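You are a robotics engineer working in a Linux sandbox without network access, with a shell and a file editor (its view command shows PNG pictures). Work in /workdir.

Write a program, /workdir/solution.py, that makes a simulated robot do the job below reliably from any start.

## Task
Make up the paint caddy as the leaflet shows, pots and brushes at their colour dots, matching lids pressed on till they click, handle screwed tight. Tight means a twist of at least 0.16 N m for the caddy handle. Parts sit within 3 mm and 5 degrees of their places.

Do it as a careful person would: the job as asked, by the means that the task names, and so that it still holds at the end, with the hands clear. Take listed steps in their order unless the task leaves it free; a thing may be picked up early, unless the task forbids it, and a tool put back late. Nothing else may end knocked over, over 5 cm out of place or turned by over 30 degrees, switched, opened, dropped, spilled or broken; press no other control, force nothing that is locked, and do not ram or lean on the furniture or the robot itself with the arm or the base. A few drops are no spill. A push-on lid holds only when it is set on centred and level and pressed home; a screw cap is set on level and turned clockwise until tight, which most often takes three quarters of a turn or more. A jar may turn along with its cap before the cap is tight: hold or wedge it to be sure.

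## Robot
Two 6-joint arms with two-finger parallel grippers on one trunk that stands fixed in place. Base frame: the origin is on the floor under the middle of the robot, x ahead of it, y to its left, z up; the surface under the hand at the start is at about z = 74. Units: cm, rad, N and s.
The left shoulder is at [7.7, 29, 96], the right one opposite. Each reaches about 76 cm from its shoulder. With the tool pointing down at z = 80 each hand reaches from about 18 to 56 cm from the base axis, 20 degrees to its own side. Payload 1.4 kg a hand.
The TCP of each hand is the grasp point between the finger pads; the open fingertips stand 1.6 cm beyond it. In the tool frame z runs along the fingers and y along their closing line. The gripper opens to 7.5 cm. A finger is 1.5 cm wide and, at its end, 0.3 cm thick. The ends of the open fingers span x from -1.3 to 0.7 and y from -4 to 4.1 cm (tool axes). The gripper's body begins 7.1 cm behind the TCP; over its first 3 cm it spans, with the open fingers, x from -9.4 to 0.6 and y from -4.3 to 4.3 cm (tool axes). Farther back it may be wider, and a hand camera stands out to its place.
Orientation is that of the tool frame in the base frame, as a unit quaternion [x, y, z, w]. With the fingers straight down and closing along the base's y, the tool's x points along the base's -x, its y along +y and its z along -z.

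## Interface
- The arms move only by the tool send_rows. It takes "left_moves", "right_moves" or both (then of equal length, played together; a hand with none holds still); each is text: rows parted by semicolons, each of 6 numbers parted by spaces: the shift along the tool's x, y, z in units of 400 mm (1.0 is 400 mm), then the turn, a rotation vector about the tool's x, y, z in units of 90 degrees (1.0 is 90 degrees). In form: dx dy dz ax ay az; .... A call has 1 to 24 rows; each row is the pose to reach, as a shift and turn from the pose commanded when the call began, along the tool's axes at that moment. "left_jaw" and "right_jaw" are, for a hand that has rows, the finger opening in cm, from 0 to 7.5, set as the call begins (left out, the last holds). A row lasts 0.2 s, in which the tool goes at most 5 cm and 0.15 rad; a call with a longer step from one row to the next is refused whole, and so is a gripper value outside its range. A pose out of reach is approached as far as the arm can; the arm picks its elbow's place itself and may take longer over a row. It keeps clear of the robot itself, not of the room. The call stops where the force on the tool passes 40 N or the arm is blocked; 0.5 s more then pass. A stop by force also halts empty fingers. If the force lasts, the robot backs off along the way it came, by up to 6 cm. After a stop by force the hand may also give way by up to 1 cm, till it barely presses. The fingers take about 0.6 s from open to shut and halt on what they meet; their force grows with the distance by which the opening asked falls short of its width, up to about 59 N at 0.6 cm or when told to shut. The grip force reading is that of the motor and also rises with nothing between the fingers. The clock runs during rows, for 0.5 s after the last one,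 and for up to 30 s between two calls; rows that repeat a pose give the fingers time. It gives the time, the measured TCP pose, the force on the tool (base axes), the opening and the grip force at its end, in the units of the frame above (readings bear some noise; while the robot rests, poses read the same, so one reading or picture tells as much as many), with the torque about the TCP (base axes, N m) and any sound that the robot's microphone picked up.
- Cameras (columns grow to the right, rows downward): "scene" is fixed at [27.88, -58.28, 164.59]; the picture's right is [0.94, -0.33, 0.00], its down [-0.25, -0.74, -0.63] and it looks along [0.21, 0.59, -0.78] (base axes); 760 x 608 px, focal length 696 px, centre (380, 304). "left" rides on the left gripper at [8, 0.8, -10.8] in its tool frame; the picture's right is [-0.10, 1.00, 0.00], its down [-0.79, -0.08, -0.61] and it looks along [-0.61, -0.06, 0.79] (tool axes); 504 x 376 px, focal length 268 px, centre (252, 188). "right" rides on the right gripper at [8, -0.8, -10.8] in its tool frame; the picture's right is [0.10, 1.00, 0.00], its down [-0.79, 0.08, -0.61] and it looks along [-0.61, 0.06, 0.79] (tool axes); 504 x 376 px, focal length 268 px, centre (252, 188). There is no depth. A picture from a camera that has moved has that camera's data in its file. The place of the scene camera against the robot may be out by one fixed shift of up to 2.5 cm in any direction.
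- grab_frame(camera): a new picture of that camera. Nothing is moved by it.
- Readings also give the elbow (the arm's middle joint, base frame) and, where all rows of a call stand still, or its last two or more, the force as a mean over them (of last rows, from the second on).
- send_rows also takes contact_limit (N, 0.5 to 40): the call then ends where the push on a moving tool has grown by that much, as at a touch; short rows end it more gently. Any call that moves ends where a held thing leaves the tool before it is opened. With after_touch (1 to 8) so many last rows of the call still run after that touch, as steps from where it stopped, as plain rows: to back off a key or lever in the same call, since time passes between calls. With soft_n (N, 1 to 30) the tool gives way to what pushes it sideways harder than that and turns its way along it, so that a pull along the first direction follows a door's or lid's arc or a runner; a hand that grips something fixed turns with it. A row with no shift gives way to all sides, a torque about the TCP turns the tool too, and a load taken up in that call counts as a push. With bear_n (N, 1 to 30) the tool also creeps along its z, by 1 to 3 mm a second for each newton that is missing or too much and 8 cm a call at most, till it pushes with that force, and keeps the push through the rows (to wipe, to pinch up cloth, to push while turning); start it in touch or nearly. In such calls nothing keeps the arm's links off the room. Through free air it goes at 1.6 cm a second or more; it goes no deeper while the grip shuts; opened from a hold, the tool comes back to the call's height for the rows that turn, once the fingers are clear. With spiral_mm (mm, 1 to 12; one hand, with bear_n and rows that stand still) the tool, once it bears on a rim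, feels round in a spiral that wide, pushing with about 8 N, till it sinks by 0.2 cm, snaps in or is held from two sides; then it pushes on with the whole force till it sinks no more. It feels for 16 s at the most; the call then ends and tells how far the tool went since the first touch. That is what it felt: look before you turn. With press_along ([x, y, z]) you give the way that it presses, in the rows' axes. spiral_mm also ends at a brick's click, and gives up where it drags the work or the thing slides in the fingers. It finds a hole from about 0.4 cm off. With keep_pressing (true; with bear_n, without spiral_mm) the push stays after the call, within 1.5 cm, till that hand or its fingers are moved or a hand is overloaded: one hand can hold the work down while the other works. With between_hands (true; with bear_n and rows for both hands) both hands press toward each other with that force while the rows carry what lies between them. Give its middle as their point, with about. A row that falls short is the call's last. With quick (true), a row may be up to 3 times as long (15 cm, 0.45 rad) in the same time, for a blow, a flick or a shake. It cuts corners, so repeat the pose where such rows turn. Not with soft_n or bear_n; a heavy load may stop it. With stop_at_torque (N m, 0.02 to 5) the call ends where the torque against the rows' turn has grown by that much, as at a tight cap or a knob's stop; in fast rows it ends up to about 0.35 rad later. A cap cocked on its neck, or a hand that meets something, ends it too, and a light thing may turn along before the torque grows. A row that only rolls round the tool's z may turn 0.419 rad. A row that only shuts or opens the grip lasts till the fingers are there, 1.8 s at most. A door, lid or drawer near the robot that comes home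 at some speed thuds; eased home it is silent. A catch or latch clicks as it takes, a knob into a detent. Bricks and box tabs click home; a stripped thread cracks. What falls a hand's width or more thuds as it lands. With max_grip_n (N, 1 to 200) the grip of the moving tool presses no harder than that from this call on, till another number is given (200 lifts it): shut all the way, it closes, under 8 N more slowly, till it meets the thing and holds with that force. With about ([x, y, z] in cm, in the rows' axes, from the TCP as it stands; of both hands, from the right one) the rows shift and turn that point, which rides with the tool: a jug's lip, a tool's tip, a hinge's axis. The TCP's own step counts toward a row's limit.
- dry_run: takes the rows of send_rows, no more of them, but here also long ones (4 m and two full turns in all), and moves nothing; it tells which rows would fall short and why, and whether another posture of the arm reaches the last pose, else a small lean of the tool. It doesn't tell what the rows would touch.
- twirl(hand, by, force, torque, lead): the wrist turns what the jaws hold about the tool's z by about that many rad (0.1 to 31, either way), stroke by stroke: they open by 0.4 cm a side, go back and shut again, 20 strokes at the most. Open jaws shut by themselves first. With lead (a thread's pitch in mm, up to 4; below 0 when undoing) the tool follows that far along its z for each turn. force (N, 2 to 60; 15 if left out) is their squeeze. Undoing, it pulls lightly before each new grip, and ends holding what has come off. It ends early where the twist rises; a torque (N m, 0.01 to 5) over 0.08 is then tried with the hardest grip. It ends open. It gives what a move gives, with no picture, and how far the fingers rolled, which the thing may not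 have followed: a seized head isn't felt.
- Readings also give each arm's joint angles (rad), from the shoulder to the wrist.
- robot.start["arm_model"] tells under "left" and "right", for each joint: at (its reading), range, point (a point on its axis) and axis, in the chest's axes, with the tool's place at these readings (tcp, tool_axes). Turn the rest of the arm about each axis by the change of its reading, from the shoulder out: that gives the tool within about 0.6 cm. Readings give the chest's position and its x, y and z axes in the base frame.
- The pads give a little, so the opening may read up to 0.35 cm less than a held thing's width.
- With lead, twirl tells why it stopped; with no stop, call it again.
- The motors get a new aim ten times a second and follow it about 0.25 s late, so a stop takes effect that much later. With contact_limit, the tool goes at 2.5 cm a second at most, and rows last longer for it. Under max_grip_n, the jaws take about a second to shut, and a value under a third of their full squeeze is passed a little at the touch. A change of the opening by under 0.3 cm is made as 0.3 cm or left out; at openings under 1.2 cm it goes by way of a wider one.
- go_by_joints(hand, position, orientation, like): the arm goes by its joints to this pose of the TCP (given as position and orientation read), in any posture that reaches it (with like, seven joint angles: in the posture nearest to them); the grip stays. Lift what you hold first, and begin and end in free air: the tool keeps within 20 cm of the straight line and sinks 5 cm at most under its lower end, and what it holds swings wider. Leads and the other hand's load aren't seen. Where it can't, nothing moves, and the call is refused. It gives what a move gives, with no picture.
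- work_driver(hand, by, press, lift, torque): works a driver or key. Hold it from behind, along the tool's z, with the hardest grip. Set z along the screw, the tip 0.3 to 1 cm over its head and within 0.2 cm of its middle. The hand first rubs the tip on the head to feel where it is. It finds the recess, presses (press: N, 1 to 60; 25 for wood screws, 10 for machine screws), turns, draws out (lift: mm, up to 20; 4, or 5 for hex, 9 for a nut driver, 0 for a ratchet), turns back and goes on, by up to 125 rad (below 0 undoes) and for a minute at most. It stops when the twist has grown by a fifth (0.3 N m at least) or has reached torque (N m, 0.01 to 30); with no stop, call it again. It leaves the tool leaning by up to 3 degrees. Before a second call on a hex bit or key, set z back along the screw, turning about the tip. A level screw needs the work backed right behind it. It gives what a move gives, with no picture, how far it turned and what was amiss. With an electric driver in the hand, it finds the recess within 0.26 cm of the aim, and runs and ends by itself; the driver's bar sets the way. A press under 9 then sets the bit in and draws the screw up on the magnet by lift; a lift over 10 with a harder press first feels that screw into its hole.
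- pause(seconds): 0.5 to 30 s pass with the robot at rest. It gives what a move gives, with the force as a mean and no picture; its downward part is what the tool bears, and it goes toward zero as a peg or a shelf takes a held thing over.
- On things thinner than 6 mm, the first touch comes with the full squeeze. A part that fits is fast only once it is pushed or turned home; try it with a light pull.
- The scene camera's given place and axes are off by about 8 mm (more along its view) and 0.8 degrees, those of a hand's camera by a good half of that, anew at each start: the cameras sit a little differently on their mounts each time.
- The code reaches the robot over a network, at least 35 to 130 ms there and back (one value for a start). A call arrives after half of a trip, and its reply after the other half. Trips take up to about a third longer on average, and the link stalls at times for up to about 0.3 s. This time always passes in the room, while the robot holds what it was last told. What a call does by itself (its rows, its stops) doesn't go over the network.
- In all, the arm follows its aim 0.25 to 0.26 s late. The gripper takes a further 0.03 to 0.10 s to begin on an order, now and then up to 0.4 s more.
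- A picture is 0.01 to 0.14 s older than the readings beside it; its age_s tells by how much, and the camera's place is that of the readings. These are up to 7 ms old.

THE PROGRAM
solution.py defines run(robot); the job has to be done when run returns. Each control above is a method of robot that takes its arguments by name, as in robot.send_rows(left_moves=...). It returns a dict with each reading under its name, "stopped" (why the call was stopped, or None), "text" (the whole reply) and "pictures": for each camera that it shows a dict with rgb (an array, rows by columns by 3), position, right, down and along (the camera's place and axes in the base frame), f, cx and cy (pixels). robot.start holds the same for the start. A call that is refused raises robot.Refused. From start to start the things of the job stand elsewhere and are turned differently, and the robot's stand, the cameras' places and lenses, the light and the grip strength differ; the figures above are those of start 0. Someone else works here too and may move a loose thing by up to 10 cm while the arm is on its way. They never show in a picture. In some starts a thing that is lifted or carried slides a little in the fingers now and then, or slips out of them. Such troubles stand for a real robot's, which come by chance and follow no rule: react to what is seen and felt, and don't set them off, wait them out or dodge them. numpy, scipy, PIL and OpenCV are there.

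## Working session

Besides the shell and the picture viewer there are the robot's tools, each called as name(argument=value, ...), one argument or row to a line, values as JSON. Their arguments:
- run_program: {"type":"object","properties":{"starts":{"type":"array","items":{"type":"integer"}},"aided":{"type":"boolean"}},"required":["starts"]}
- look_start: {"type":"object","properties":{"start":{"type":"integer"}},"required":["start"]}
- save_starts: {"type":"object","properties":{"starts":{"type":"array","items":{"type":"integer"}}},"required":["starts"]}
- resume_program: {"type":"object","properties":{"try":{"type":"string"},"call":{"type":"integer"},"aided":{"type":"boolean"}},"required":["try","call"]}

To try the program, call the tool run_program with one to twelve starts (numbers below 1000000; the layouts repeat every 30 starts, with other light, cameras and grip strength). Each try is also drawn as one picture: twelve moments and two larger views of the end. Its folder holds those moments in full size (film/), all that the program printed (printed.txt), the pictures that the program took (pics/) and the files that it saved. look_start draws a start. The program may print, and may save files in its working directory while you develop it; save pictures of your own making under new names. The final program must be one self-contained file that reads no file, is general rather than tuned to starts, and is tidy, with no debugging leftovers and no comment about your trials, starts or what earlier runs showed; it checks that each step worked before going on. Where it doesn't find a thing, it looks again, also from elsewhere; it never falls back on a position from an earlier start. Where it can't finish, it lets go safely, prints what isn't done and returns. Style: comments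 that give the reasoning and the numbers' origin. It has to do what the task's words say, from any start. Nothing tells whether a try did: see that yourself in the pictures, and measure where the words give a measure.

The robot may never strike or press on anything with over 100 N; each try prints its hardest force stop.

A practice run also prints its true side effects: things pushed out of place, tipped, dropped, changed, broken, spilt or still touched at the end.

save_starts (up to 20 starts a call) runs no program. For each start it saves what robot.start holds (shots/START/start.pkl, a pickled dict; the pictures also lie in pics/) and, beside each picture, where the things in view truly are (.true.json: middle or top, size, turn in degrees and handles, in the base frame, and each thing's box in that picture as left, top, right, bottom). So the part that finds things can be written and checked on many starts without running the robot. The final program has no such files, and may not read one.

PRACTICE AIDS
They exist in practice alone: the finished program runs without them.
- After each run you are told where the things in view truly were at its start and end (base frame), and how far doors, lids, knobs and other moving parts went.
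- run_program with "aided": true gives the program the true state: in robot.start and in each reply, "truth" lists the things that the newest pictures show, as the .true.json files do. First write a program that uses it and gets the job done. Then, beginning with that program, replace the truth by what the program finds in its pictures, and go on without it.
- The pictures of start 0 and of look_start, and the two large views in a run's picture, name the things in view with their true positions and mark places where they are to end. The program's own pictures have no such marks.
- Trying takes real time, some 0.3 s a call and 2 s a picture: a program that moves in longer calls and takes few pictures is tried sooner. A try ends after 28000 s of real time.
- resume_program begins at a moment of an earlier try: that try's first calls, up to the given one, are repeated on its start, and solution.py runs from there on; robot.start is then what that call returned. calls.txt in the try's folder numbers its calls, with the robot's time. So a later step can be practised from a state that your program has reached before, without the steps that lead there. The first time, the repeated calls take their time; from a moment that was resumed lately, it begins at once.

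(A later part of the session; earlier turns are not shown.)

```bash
        free = view.covered([hull for thing in self.known() + self.loads() for hull in thing.hulls()])
        fit = self.caddy.measure(free, False)
        if fit.matched < (0.8 if rough else 0.6) * fit.visible and (rough or fit.visible > 120):
            fit = max(fit, self.caddy.measure(free, True), key=lambda fit: fit.matched)
        if DEBUG > 1 or DEBUG and fit.visible > 60 and fit.matched < .7 * fit.visible: print('  look', arm.side, fit.matched, fit.visible)
        if fit.matched > max(50, 0.6 * fit.visible):
            if not rough and fit.matched > 120:
                self.follow_caddy(free, fit)
            arm.note(view, fit, self.caddy.p, self.caddy.R)
            arm.locate(view)
            # What the model still misses is the same for the caddy and the hand in this picture, and drops out.
            free.p, free.R = view.p, view.R
            view.caddy = copy.copy(self.caddy)
            view.caddy.p, view.caddy.R = align([free], self.caddy.outline, self.caddy.p, self.caddy.R,
                                               spread((0.25, 0.25, 0.15), (0.25, 0.25, 0.4)), (5, 3, 2, 2), 7)[:2]
        return view

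    def follow_caddy(self, view, fit):
        """Takes the caddy, with all that is in it, to where it is seen, if that is farther off than the arm's model errs."""
        caddy = self.caddy
        level = align([view], caddy.outline, np.r_[fit.p[:2], DECK], rot('z', np.arctan2(fit.R[1, 0], fit.R[0, 0])),
                      spread((2, 2, 0.1), (0.2, 0.2, 5)), (7, 4, 3, 2, 2), 7)
        shift = norm((level.p + Caddy.corners() @ level.R.T - caddy.p - Caddy.corners() @ caddy.R.T)[:, :2], axis=1).max()
        if DEBUG and shift > .5: print('  caddy shift %.2f' % shift, level.p - caddy.p, level.matched, fit.matched, fit.visible)
        if shift > 0.9 and level.matched > 0.9 * fit.matched:
            caddy.p, caddy.R = np.r_[level.p[:2], DECK], rot('z', np.arctan2(level.R[1, 0], level.R[0, 0]))
            for thing in self.things.values():
                if thing.placed:
                    self.seat(thing)

    def seat(self, thing):
        thing.p, thing.R = self.caddy.at(thing.home, SEAT[thing.kind]), np.eye(3)
        thing.placed, thing.lost, thing.views = True, False, []

    # -- the first look round

    def find_caddy(self):
        """Looks for the caddy from the scene camera and, if an arm is in the way, from the hands."""
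        left, right = self.arms.values()
        for arm, y in ((None, 0), (left, 15), (right, -10), (left, 35), (right, -30)):
            if arm:
                self.park(self.other(arm))
                self.travel(arm, self.viewpoint(arm, np.array([50, y, DECK]), 42, 35))
            view = arm.look() if arm else View(self.robot.grab_frame(camera='scene')['pictures']['scene'])
            score, xy, heading = Caddy.search(view, (50, 0), 45, rad(np.arange(-180, 180, 6)))
            fit = Caddy(xy, heading).measure(view, True)
            if score > 0.4 and fit.matched > max(200, 0.7 * fit.visible):
                ray = fit.p - view.p
                self.caddy = Caddy((view.p + ray * (DECK - view.p[2]) / ray[2])[:2], np.arctan2(fit.R[1, 0], fit.R[0, 0]))
                self.finder = Finder(self.caddy)
                return
        raise Trouble('the caddy is not to be seen')

    def calibrate(self, arm):
        """Looks at the caddy in postures that differ in every joint, with the fingers at several openings."""
        self.park(self.other(arm))
        middle = self.caddy.at(DECK_BOX.mean(0))
        views = []
        for distance, slope, swing, roll, jaw in ((40, 35, 0, 0, 7.5), (36, 30, 40, 15, 3.5), (34, 55, 20, -20, 0.0),
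                                                  (36, 35, -40, -10, 5.5), (42, 60, -15, 20, 1.5), (32, 45, 0, 0, 0.0)):
            self.travel(arm, self.viewpoint(arm, middle, distance, slope, swing, roll), jaw)
            views.append(self.look(arm, rough=True))
            if len(views) in (1, 4, 6):
                arm.fit_fingers(views)
        if len(arm.sightings) < 4:
            raise Trouble('the %s hand does not see the caddy well enough' % arm.side)
        return views

    def peek(self, arm, target, distance, slope, swing, jaw=0, hiding=()):
        """A list with one picture of `target`, or with none if the hand can't get there."""
        try:
            goal = self.viewpoint(arm, target, distance, slope, swing, hiding=hiding)
            path = route(arm, goal, self.obstacles(arm), max(jaw, arm.gap))
        except Trouble:
            return []
        arm.move(path, jaw=jaw)
        return [self.look(arm)]

    def scan(self, arm):
        """Pictures of the arm's half of the table, each part of it from two directions at least."""
        self.park(self.other(arm))
        side, (p, R) = np.sign(arm.kin.base[1]), self.caddy.mat
        return [view for x, y, slope, swing in ((-20, 12, 15, 0), (-22, 34, 15, 0), (-6, 40, 30, -25), (10, 34, 42, 20), (10, 22, 42, -25), (-6, 22, 25, 25))
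                for view in self.peek(arm, p + R @ (x, side * y - 4, MAT - DECK), 34, slope, side * swing)]

    def read_dots(self, views):
        """Gives each pot, lid and brush the well or hole whose dot has its colour."""
        for kinds, colours, places, dots in ((('pot', 'lid'), PAINTS, WELLS, WELL_DOTS), (('brush',), BRUSHES, HOLES, HOLE_DOTS)):
            P = np.array([self.caddy.at(dot) for dot in dots])
            votes = sum(np.array([sample(self.finder.tones(view).like(colour), view.project(P)) for colour in colours])
                        * view.shows(view.project(P)) for view in views)
            if DEBUG: print('dots', linear_sum_assignment(-votes)[1], votes[linear_sum_assignment(-votes)])
            for colour, i in zip(colours, linear_sum_assignment(-votes)[1]):
                for kind in kinds:
                    self.things[kind, colour].home = places[i]
        self.things['beaker', 'grey'].home, self.things['handle', 'brown'].home = BEAKER_WELL, STUD

    def find_rack(self):
        """The brushes' rack, a block of 12 by 3 by 3 cm, lies along the row of those that stand in it."""
        feet = np.array([t.p for t in self.known() if t.kind == 'brush' and t.R[2, 2] > 0.9 and not t.placed])
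        if len(feet) == 3 or len(feet) == 2 and not self.rack:
            along = max((b - a for a, b in itertools.combinations(feet, 2)), key=norm)
            half = 6 if len(feet) == 3 else 8
            self.rack = [Box(np.r_[feet.mean(0)[:2], MAT], rot('z', np.arctan2(along[1], along[0])), (-half, -1.5, 0), (half, 1.5, 3))]

    def survey(self):
        self.find_caddy()
        views = [view for side in ('right', 'left') for step in (self.calibrate, self.scan) for view in step(self.arms[side])]
        for view in views:
            view.arm.locate(view)
        self.read_dots(views)
        missing = self.finder.assign(views, list(self.things.values()), self.caddy.p, 80, [])
        if missing:
            self.finder.assign(self.scan(self.arms['left']) + self.scan(self.arms['right']), missing, self.caddy.p, 80, self.known())
        self.find_rack()
        self.surveyed = True

    # -- keeping track

    def search(self, thing):
        """Finds a thing that is not where it was: first round that place, then all over the table."""
        if DEBUG: print('search', thing.name)
        views, near = [], self.caddy.p if thing.p is None else np.r_[thing.p[:2], self.caddy.ground(thing.p)]
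        arms = sorted(self.arms.values(), key=lambda arm: norm(arm.kin.base - near))
        thing.p = thing.R = None
        for arm in arms:
            self.park(self.other(arm))
            for distance, slope, swing in ((32, 30, -25), (32, 45, 25), (40, 15, 0)):
                views += self.peek(arm, near, distance, slope, swing)
                if len(views) > 1 and not self.finder.assign(views, [thing], near, 22, self.known(), 0.55):
                    return self.find_rack()
            views += self.scan(arm)
            if not self.finder.assign(views, [thing], self.caddy.p, 80, self.known(), 0.5 if arm is arms[0] else SURE):
                return self.find_rack()
        raise Trouble('the %s is not to be seen' % thing.name)

    def review(self, view, target):
        """Marks the things near `target` that should plainly show in this picture and do not."""
        for thing in self.known([target]):
            if not thing.placed and norm(thing.p - target.p) < 16:
                others = self.known([thing])
                for seeing in self.finder.seeing([view], thing.p, others):
                    if seeing.shows(seeing.project(thing.shape.outline(seeing, thing.p, thing.R)[0])).mean() > 0.8:
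                        score = self.finder.refine([view], thing, thing.p, thing.R, others, 0.4)[0]
                        thing.lost = score < 0.25
                        if DEBUG and score < .45: print('  review', thing.name, '%.2f' % score)

    def confirm(self, view, thing):
        """Fits the thing in a close picture. False if it is gone, or lies so differently that the grasp has to be chosen anew."""
        finder, others, before = self.finder, self.known([thing]), (thing.p, thing.R)
        score, p, R = max((finder.refine([view], thing, thing.p + shift, thing.R, others, 0.5) for shift in np.vstack([0 * UP, ring(0.7, 4)])),
                          key=lambda fit: fit[0])
        if DEBUG: print('  confirm %.2f' % score, p - thing.p, deg(rotvec(R @ thing.R.T)))
        if score < 0.4:
            thing.lost = True
            finder.assign([view], [thing], thing.p, 13, others, 0.6)
            return False
        # One picture from near by, with the earlier ones from other sides, tells best how it stands.
        views = [view] + thing.views[:3]
        same = finder.refine(views, thing, p, R, others, 0.3)[0] + 0.04
        for rival, q, axes in finder.candidates(views, thing, p, 2, others):
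            if rival > same and axes[:, 2] @ R[:, 2] < 0.98:
                if DEBUG: print('  rival %.2f %.2f' % (rival, same), q - p, axes[:, 2])
                _, p, R = finder.refine([view], thing, q, axes, others, 0.4)
                same = rival
        thing.p, thing.R, thing.views = p, R, views
        return norm(p - before[0]) < 0.8 and norm(rotvec(R @ before[1].T)) < rad(10)
E
cat > src/80_skills.py <<'E'


# ---------------------------------------------------------------- handling

class Hands(Bench):
    """Picking up, carrying and putting in."""

    def rests(self, thing, away=()):
        """Poses on free, flat ground where the thing can be set down to be taken anew, well clear of the things `away`."""
        caddy, size = self.caddy, thing.size
        P = np.array(list(itertools.product(np.arange(27, 60, 3.0), np.arange(-48, 58, 3.0), [0.0])))
        P[:, 2] = caddy.ground(P)
        others = [o for o in self.fixtures() + self.standing([thing]) if not getattr(o, 'ground', False)]
        room = np.min([o.distance(P + UP) for o in others] + [norm(P - o.p, axis=1) - 12 for o in away]
                      + [-caddy.inside(P, DECK_BOX), np.abs(caddy.inside(P, MAT_BOX)) + 1.5], 0)
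        spots = []
        for p in P[np.argsort(-room)][:np.sum(room > size + 2)]:
            if all(norm(p - spot) > 9 for spot in spots):
                spots.append(p)
        poses = []
        if thing.kind in ('pot', 'lid', 'beaker'):
            poses += [(p + thing.shape.half * UP, np.eye(3)) for p in spots]
        if thing.R[2, 2] < 0.7 or not poses:
            poses += [(p + height * UP, R) for p in spots for height, R in thing.lying(12)]
        return poses

    def pick(self, arm, thing, lean, azimuth):
        """Takes the thing and lifts it; False if a close look shows that the grasp has to be chosen anew."""
        grip, held = GRIPS[thing.kind], in_hand(thing, np.array(lean))

        def tool():
            R = thing.R @ aim(azimuth, lean)
            return thing.p - R @ held[0], R
        p, R = tool()
        self.travel(arm, arm.path(p + 5 * way_out(R), R), min(grip.width + OPENING + 1, 7.5))
        view = self.look(arm)
        self.review(view, thing)
        if not self.confirm(view, thing) or any(t.lost and norm(t.p - thing.p) < 16 for t in self.standing()):
            return False
        p, R = tool()
        tips = p + np.vstack([finger(side, grip.width)[:4] for side in (-1, 1)]) @ R.T
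        height = np.min(tips[:, 2] - self.caddy.ground(tips))
        p = p + max(0.2 - height, 0) * UP
        arm.move(arm.line(p + 1.5 * way_out(R), R), jaw=grip.width + OPENING)
        arm.move(arm.line(p, R))
        arm.trim(np.zeros(3), p, 0.12, 2)
        if height < 0.35:  # a flat thing: the ground sets the height better than the arm can
            arm.press(np.tile(arm.path(p - 0.3 * UP, R), (3, 1)), np.array(grip.pad), -1.0 * UP)
        at = arm.pose()[0] - p
        arm.grip(0, max_grip_n=grip.force)
        arm.send([arm.command] * 3)
        if DEBUG: print('  at', at, 'gap', arm.gap, arm.reply[arm.side + '_gripper_force'])
        p, R = arm.pose()
        if not grip.width - 0.5 < arm.gap < grip.width + 0.3:
            gap, thing.lost = arm.gap, True
            self.withdraw(arm, grip.width + OPENING)
            raise Trouble('the fingers shut to %.1f cm, not on the %s' % (gap, thing.name))
        thing.held, arm.load = ((R.T @ (thing.p - p)) * [1, 0, 1], held[1]), thing
        thing.views, thing.barren, thing.placed = [], [], False
        arm.move(arm.line(p + grip.lift * UP, R))
        self.feel(arm, self.look(arm))
        return True

    def holds(self, arm):
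        return arm.gap > GRIPS[arm.load.kind].width - 0.55

    def feel(self, arm, view):
        """Measures how the load lies in the fingers, from the hand's own picture."""
        thing = arm.load
        if not self.holds(arm):
            raise Trouble('the %s is no longer in the fingers' % thing.name)
        views = [view.seen_from(*view.tool)]
        (p, R), prior = thing.held, spread((0.5, 0.1, 0.5), (3, 8, 3))
        fit = align(views, thing.shape.outline, p, R, prior, (4, 3, 2, 2))
        if fit.matched < 0.85 * fit.visible:
            # It may have slid along the pads, or turned between them.
            pad = np.array(GRIPS[thing.kind].pad)
            starts = [(pad + rot('y', rad(angle)) @ (p - pad) + slide * R[:, 2], rot('y', rad(angle)) @ R)
                      for angle in (0, -7, 7, -16, 16) for slide in (0, -0.4, 0.3)]
            fit = max([fit] + [align(views, thing.shape.outline, *start, prior, (7, 5, 3, 2, 2)) for start in starts],
                      key=lambda fit: fit.matched / (fit.visible + 10))
        if DEBUG: print('  held', fit.matched, fit.visible, (fit.p - thing.held[0]).round(2), deg(rotvec(fit.R @ thing.held[1].T)).round(1))
        thing.held = fit.p, fit.R

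    def facing(self, arm, p, R, tilt=0):
        """The axes R, spun about their z so that the arm can best hold its load there as it now lies in the fingers."""
        thing = arm.load
        cost = postures(arm, thing, p, R, [part[None] for part in thing.held], self.fixtures() + self.standing(), tilt)[0]
        if not np.isfinite(cost.min()):
            raise Trouble('the %s cannot be put there as it lies in the fingers' % thing.name)
        return R @ rot('z', rad(AZIMUTHS[cost.argmin()]))

    def withdraw(self, arm, jaw):
        arm.relax()
        arm.grip(jaw)
        arm.send([arm.command] * 2)
        p, R = arm.pose()
        arm.move(arm.line(p + 4 * way_out(R), R))

    def let_go(self, arm):
        thing = arm.load
        thing.p, thing.R = arm.load_pose()
        arm.load = thing.held = None
        self.withdraw(arm, GRIPS[thing.kind].width + 1.1)

    def set_down(self, arm, p, R):
        thing, rest = arm.load, (p, R)
        R = self.facing(arm, p, R)
        self.travel(arm, arm.path(*arm.tool_for(p + 3 * UP, R)))
        self.feel(arm, self.look(arm))
        tcp, axes = arm.tool_for(p, R)
        tips = tcp + finger(1, arm.gap)[:4] @ axes.T
        p = p + max(self.caddy.ground(p) - tips[:, 2].min(), 0) * UP  # the fingertips may meet the ground first
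        arm.move(arm.line(*arm.tool_for(p + 0.5 * UP, R)))
        arm.press(arm.line(*arm.tool_for(p - 0.1 * UP, R), 0.3), thing.held[0], -1.5 * UP)
        if DEBUG: print('  down', (arm.load_pose()[0] - p).round(2))
        self.let_go(arm)
        thing.p, thing.R = np.r_[thing.p[:2], rest[0][2]], rest[1]

    # -- into the caddy

    def sink(self, arm, radius):
        """Puts a flat-bottomed round thing into a well that is hardly wider: leaning, so that its near edge dips in
        first, is drawn back to the well's wall, and centres it there as it is righted."""
        thing = arm.load
        r, half, tilt, depth = thing.shape.radius, thing.shape.half, TILTS[thing.kind], 1.4
        R = self.facing(arm, self.caddy.at(thing.home, DECK + half - depth), self.caddy.R, tilt)
        ahead, edge = R[:, 0], np.array([-r, 0, -half])

        def tool(caddy, inside, height, lean):
            axes = R @ rot('y', -rad(lean))
            return arm.tool_for(caddy.at(thing.home, DECK + height) + (inside - radius) * ahead - axes @ edge, axes)
        self.travel(arm, arm.path(*tool(self.caddy, 0.4, 3, tilt)))
        view = self.look(arm)
        self.feel(arm, view)
        caddy, point = view.caddy, thing.held[0] + thing.held[1] @ edge
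        arm.move(arm.line(*tool(caddy, 0.4, 0.5, tilt)))
        arm.trim(point, caddy.at(thing.home) + (0.4 - radius) * ahead, 0.1)

        def where():
            p, axes = arm.load_pose()
            at = (p + axes @ edge - caddy.at(thing.home)) @ R + [radius, 0, 0]
            return at.round(2), deg(rotvec(R.T @ axes)).round(1)
        if DEBUG: print('  over', *where())
        for steps, down, back in ((((0.4, 0.2, tilt), (0.4, -0.1, tilt), (0.4, -0.3, tilt)), 1.5, 0),
                                  (((0.3, -0.35, tilt), (0.2, -0.4, tilt), (0.1, -0.5, tilt), (0.1, -0.6, tilt)), 2.5, 1.5),
                                  (((0.1, -0.7, 0.7 * tilt), (0.1, -0.8, 0.4 * tilt), (0.05, -1.0, 0), (0.05, -depth, 0)), 2.5, 0.5)):
            arm.press(np.array([arm.path(*tool(caddy, *step)) for step in steps]), point, -down * UP - back * ahead)
        if DEBUG: print('  in', *where())
        if arm.load_pose()[0][2] - half > caddy.p[2] - depth + 0.4:
            raise Trouble('the %s did not go into its well' % thing.name)

    def cap(self, arm):
        """Sets the lid on its pot, centred and level, and presses it, harder each time, till it is heard to snap."""
        lid = arm.load
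        R = self.facing(arm, self.caddy.at(lid.home, SEAT['lid']), self.caddy.R)

        def tool(caddy, height):
            return arm.tool_for(caddy.at(lid.home, SEAT['lid'] + height), R)
        self.travel(arm, arm.path(*tool(self.caddy, 2.8)))
        view = self.look(arm)
        self.feel(arm, view)
        caddy, point = view.caddy, lid.held[0]

        def where():
            p, axes = arm.load_pose()
            return ((p - caddy.at(lid.home, SEAT['lid'])) @ R).round(2), deg(rotvec(R.T @ axes)).round(1), np.round(arm.reply[arm.side + '_force'])
        arm.move(arm.line(*tool(caddy, 1.2)))
        arm.trim(point, caddy.at(lid.home), 0.06)
        if DEBUG: print('  over', *where())
        arm.heard = ''
        for force, heights in ((1, (0.8, 0.5, 0.2, 0.2)), (3, (0.1, 0, 0))):
            arm.press(np.array([arm.path(*tool(caddy, height)) for height in heights]), point, -force * UP)
        if DEBUG: print('  on', *where())
        for force in (13, 19):
            ramp = np.r_[np.linspace(3, force, 6)[1:], force, force, force, np.linspace(force, 3, 4)[1:]]
            arm.press(np.tile(arm.path(*tool(caddy, -0.2)), (len(ramp), 1)), point, -ramp[:, None] * UP)
            if DEBUG: print('  pressed', force, *where(), 'snap' in arm.heard)
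            if 'snap' in arm.heard or 'click' in arm.heard:
                return
        raise Trouble('the %s did not click' % lid.name)

    def watch(self, arm, sides):
        """Has the other hand measure the load against the caddy, from one or two sides. The load's place in the fingers
        is set to suit, which takes up the errors of the holding arm's model."""
        thing, other = arm.load, self.other(arm)
        p, R = arm.load_pose()
        foot = p - R[:, 2] * thing.shape.half
        views = [view for swing in sides
                 for view in self.peek(other, foot, 24, 52, swing, 7.5, self.known() + self.other_arm(other))]
        if not views:
            raise Trouble('the %s cannot be watched' % thing.name)
        views = [view.covered([hull for t in self.known() if norm((t.p - view.p)[:2]) < norm((p - view.p)[:2]) for hull in t.hulls()])
                 .seen_from(view.caddy.p, view.caddy.R) for view in views]
        p, R = self.caddy.local(p), self.caddy.R.T @ R
        starts = [0 * UP] + list(ring(0.5, 4)) + [0.6 * UP, -0.6 * UP, -1.2 * UP]
        fit = max((align(views, thing.shape.outline, p + shift, R, spread(0.5, 3), (7, 5, 3, 2, 2)) for shift in starts),
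                  key=lambda fit: fit.matched - 10 * norm(fit.p - p))
        if DEBUG: print('  watched', len(views), fit.matched, fit.visible, fit.p - p, deg(rotvec(fit.R @ R.T)), [(fit.p - v.p).round(0) for v in views], 'mid', fit.p - np.r_[thing.home, 0]); tell(self, thing)
        if fit.matched < max(40, 0.5 * fit.visible):
            raise Trouble('the %s is not seen where it should be' % thing.name)
        tcp, axes = arm.pose()
        thing.held = axes.T @ (self.caddy.p + self.caddy.R @ fit.p - tcp), axes.T @ self.caddy.R @ fit.R

    def stick(self, arm, top, least):
        """Brings the foot of a slim thing down on its place, which begins at the height `top`, till it is `least` cm in."""
        thing = arm.load
        half = thing.shape.half
        R = self.facing(arm, self.caddy.at(thing.home, SEAT[thing.kind]), self.caddy.R)

        def tool(height, shift=0 * UP):
            return arm.tool_for(self.caddy.at(thing.home, top + height + half) + R @ shift, R)

        def foot():
            p, axes = arm.load_pose()
            return (p - half * axes[:, 2] - self.caddy.at(thing.home, top)) @ R
        self.travel(arm, arm.path(*tool(2.5)))
        self.feel(arm, self.look(arm))
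        arm.move(arm.line(*tool(1.5)))
        self.watch(arm, (-35, 35))
        point = thing.held[0] - half * thing.held[1][:, 2]
        for shift in np.vstack([0 * UP, ring(0.2, 4)[[0, 2, 1, 3]]]):
            arm.move(arm.line(*tool(0.5, shift)))
            arm.trim(point, self.caddy.at(thing.home) + R @ shift, 0.05)
            if DEBUG: print('  over', foot(), deg(rotvec(R.T @ arm.load_pose()[1])))
            for heights, force in (((0.3, 0.1, -0.1, -0.3), 0.7), ((-0.5, -0.7, -0.9, -0.9), 1.5)):
                arm.press(np.array([arm.path(*tool(height, shift)) for height in heights]), point, -force * UP)
                if DEBUG: print('  in', foot(), np.round(arm.reply[arm.side + '_force']))
            if foot()[2] < -least:
                return tool, point, foot
            arm.relax()
        raise Trouble('the %s did not go into its place' % thing.name)

    def plant(self, arm):
        """Stands a brush in its hole and takes it down to the bottom."""
        brush = arm.load
        tool, point, foot = self.stick(arm, DECK, 0.5)
        bottom = SEAT['brush'] - brush.shape.half - DECK
        for heights in np.array_split(np.arange(-1, bottom - 0.3, -0.25), 2):
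            arm.press(np.array([arm.path(*tool(height)) for height in heights]), point, -2 * UP)
            if DEBUG: print('  in', foot(), np.round(arm.reply[arm.side + '_force']))
        if foot()[2] > bottom + 0.7:
            raise Trouble('the %s sticks in its hole' % brush.name)

    def screw(self, arm):
        """Sets the handle on its stud and turns it clockwise, stroke by stroke, till it is tight."""
        handle = arm.load
        tool, point, foot = self.stick(arm, DECK + 1.3, 0.4)
        tcp, axes = arm.pose()
        stud = self.caddy.at(STUD, SEAT['handle'] + 0.25)
        middle, R = arm.load_pose()
        start = np.arctan2(R[1, 0], R[0, 0])
        angles = np.arange(120, -121, -2.5)
        R = rot('z', start + rad(angles)) @ handle.held[1].T
        q = arm.readings_for(stud - R @ handle.held[0], R)
        free = (arm.kin.margin(q) > 0.08) & (clearance(arm, q, hand_balls(arm, 4.6, False), self.obstacles(arm)) > 0.8)
        now = len(angles) // 2
        stretch = np.flatnonzero(ndimage.label(free | (angles == 0))[0] == ndimage.label(free | (angles == 0))[0][now])
        first, last = max(stretch[0], now - 24), min(stretch[-1], now + 24)
        if DEBUG: print('  range', angles[stretch[[0, -1]]])
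        turned, after = 0, 0
        arm.grip(0, max_grip_n=SQUEEZE)
        while turned < 2400:
            while now < last:
                some = q[now + 1:min(now + STEP, last) + 1]
                arm.heard = ''
                arm.press(some, point, -(3 if turned < 360 else 1) * UP)
                now, turned = now + len(some), turned + 2.5 * len(some)
                R = arm.load_pose()[1]
                lag = (deg(np.arctan2(R[1, 0], R[0, 0]) - start) - angles[now] + 180) % 360 - 180
                print('  turn', turned, angles[now], foot(), np.round(arm.reply[arm.side + '_force']), arm.reply[arm.side + '_moment'], 'lag %.1f' % lag, arm.gap, [l for l in arm.heard.split('\n') if 'heard' in l] or '')
                after += arm.reply[arm.side + '_moment'][2] > 0.3
                if after > 8: return
            self.look(self.other(arm)); tell(self, handle)
            arm.relax()
            arm.grip(4.6)
            arm.send([arm.command] * 2)
            arm.move(q[first:now][::-3])
            arm.move(q[first:first + 1])
            now = first
            arm.grip(0, max_grip_n=SQUEEZE)
            arm.send([arm.command] * 3)
SQUEEZE, STEP = 20, 6
E
cat > src/85_job.py <<'E'


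# ---------------------------------------------------------------- the job

class Job(Hands):
    """The leaflet's steps in their order, each one checked, and tried again where it did not work."""

    def goal(self, thing):
        return self.caddy.at(thing.home, SEAT[thing.kind] + (0.7 if thing.kind in TILTS else 0)), self.caddy.R

    def way(self, thing, failures=0, without=(), away=()):
        return plan(list(self.arms.values()), thing, self.goal(thing), self.fixtures() + self.standing([thing, *without]),
                    lambda: self.rests(thing, away), failures, bool(away))

    def next_hop(self, thing, failures):
        """The thing to take next and how: this one or, if others are in its way, the first of the fewest that must go."""
        hop = self.way(thing, failures)
        if hop:
            return thing, hop
        near = sorted((t for t in self.standing([thing]) if not t.placed and norm(t.p - thing.p) < 25), key=lambda t: norm(t.p - thing.p))
        for count in (1, 2, 3):
            ways = [(blockers, self.way(thing, failures, blockers)) for blockers in itertools.combinations(near[:4], count)]
            for blockers, _ in sorted((way for way in ways if way[1]), key=lambda way: way[1].cost):
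                for blocker in blockers:
                    hop = self.way(blocker, failures, away=[thing])
                    if hop:
                        return blocker, hop
        raise Trouble('there is no way to take the %s' % thing.name)

    def in_place(self, views, thing):
        """Whether the pictures show it in its place; None if they show too little of that place."""
        views = [view.seen_from(view.caddy.p - self.caddy.p, np.eye(3)) for view in views]
        seat, others = self.caddy.at(thing.home, SEAT[thing.kind]), [t for t in self.known([thing]) if t.home != thing.home]
        views = self.finder.seeing(views, seat, others)
        fit = align(views, self.finder.shape(thing, seat, np.eye(3)).outline, seat, np.eye(3), spread((0.15, 0.15, 0.4), 2), (6, 4, 3, 2))
        rating = self.finder.rating(views, thing, fit.p, fit.R)
        if DEBUG: print('  in place?', thing.name, fit.matched, fit.visible, '%.2f' % rating, fit.p - seat, fit.R[:, 2]); tell(self, thing)
        if fit.visible < 25:
            return None
        return rating > 0.3 and fit.matched > 0.5 * fit.visible and norm(fit.p - seat) < 0.45

    def put_in(self, arm):
        thing = arm.load
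        if thing.kind in TILTS:
            self.sink(arm, dict(CIRCLE[:2] for CIRCLE in CIRCLES)[thing.home])
        else:
            {'lid': self.cap, 'brush': self.plant, 'handle': self.screw}[thing.kind](arm)
        self.let_go(arm)
        self.seat(thing)
        seen = self.in_place([self.look(self.other(arm) if thing.kind in ('brush', 'handle') else arm)], thing)
        if not seen:
            self.park(self.other(arm))
            views = [view for swing in (-30, 30) for view in self.peek(arm, thing.p + UP, 26, 50, swing, 7.5)]
            seen = self.in_place(views, thing)
        if seen is False:
            thing.placed, thing.lost = False, True
            raise Trouble('the %s is not seen in its place' % thing.name)

    def recover(self):
        """After trouble: frees the hands from whatever they touch, and notes what has left the fingers."""
        for arm in self.arms.values():
            arm.read(self.robot.pause(seconds=1))
            if arm.load and not self.holds(arm):
                thing = arm.load
                thing.p, thing.R = arm.load_pose()
                arm.load, thing.held, thing.lost = None, None, True
            p, R = arm.pose()
            if clearance(arm, arm.q, hand_balls(arm, arm.gap), self.obstacles(arm)) < 1.5:
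                try:
                    arm.relax()
                    arm.move(arm.line(p + 3 * UP, R))
                except Trouble as why:
                    print(why)

    def deliver(self, thing):
        """Works at one thing till it is in its place."""
        failures = misses = 0
        for _ in range(30):
            if thing.placed or failures > 9:
                break
            try:
                arm = next((arm for arm in self.arms.values() if arm.load), None)
                if arm and arm.load is thing and hop.rest is None and misses < 3:
                    misses += 1
                    self.put_in(arm)
                elif arm:
                    self.set_aside(arm, hop.rest)
                else:
                    for lost in [thing] + [t for t in self.standing([thing]) if t.lost]:
                        if lost.lost:
                            self.search(lost)
                    taken, hop = self.next_hop(thing, failures)
                    self.park(self.other(hop.arm))
                    misses = 0
                    self.pick(hop.arm, taken, hop.lean, hop.azimuth)
            except Trouble as why:
                print(why)
                failures += 1
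                self.recover()

    def set_aside(self, arm, rest):
        """Sets the load down at `rest` or, failing that, at the nearest rest that suits the way it lies in the fingers."""
        thing = arm.load
        self.loads()
        for pose in [rest] * bool(rest) + sorted(self.rests(thing), key=lambda pose: norm(pose[0] - thing.p)):
            try:
                self.facing(arm, *pose)
            except Trouble:
                continue
            return self.set_down(arm, *pose)
        raise Trouble('there is no place to set the %s down' % thing.name)

    def work(self, kinds=('pot', 'lid', 'beaker', 'brush', 'handle')):
        self.survey()
        for kind in kinds:
            # The far row first, and of the brushes the one in the middle of the caddy: so nothing has to be reached over.
            for thing in sorted((t for t in self.things.values() if t.kind == kind), key=lambda t: (-t.home[0], t.home[1] * (1 if kind == 'pot' else -1))):
                self.deliver(thing)
                if DEBUG: print('==', thing.name, thing.placed, 'clock %.0f' % self.arms['left'].robot.log[-1]['r']['clock'])
        for arm in self.arms.values():
            self.park(arm)
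E
python - <<'E'
import sys; sys.path.insert(0,'/workdir/dev')
from ed import *
sub('55_grasp.py',"'arm lean azimuth rest')","'arm lean azimuth rest cost')")
sub('55_grasp.py',"None if stop == 1 else stops[stop])","None if stop == 1 else stops[stop], total.min())")
E
cat > aid.py <<'E'

ORG=np.array([54.7,29.4,DECK])
def tname(n): return tuple(n.replace('paint pot','pot').replace('pot lid','lid').replace('paintbrush','brush').replace('rinse','grey').replace('caddy','brown').split()[::-1])
def tell(b,th):
    robot=b.robot; tr=[t for t in robot.log[-1]['r'].get('truth') or [] if tname(t['name'])==(th.kind,th.colour)]
    if not tr: return
    off=[t for t in robot.start['truth'] if t['name']=='orange paintbrush'][0]['centre'][1]; t=tr[0]
    print('    TRUE',np.array(t['centre'])-ORG-[0,off,0]-np.r_[th.home,0],'tilt',t['tilt'],'yaw',t['yaw'],t['foot_top_z'])
def keep(b,robot):
    robot.save(caddy=b.caddy.mat,arms={s:dict(errors=a.errors,sightings=a.sightings,mount=a.mount,ff=tuple(a.finger_fit or ()),trail=a.trail) for s,a in b.arms.items()},views=getattr(b,'kept',[]))
_look=Bench.look
def look_(self,arm,rough=False):
    v=_look(self,arm,rough); K=self.__dict__.setdefault('kept',[])
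    K.append((arm.side,dict(rgb=v.rgb.astype(np.uint8),hidden=v.hidden,p=v.p,R=v.R,f=v.f,centre=v.centre,gap=v.gap,tool=v.tool,state=v.state,call=len(self.robot.log),cad=v.caddy and (v.caddy.p,v.caddy.R),
        load=arm.load and (arm.load.kind,arm.load.colour,arm.load.held),things={k:(t.p,t.R,t.lost,t.placed) for k,t in self.things.items()})))
    if self.surveyed: print('  [v%d c%d]'%(len(K)-1,len(self.robot.log)),end='')
    return v
Bench.look=look_
import os,contextlib,traceback
START=int(os.getcwd().split('start')[-1]) if 'start' in os.getcwd() else 0
def run(robot):
    np.set_printoptions(precision=2,suppress=True,linewidth=200)
    with open('out.txt','w',buffering=1) as f, contextlib.redirect_stdout(f), contextlib.redirect_stderr(f):
        robot=Logged(robot); b=Job(robot)
        try: main(b)
        except Exception: traceback.print_exc()
        finally: keep(b,robot)
E
cat > expG.py <<'E'

DEBUG=1
def main(b):
    global SQUEEZE
    k=START-100
    if k<4:
        SQUEEZE=(12,20,30,55)[k]; b.work(('handle',))
    elif k<8: b.work(('beaker','brush'))
    else: b.work(('pot','lid'))
E
./build.sh aid.py expG.py; cat /tmp/t32.txt
```

```text
1937 ../solution.py
```

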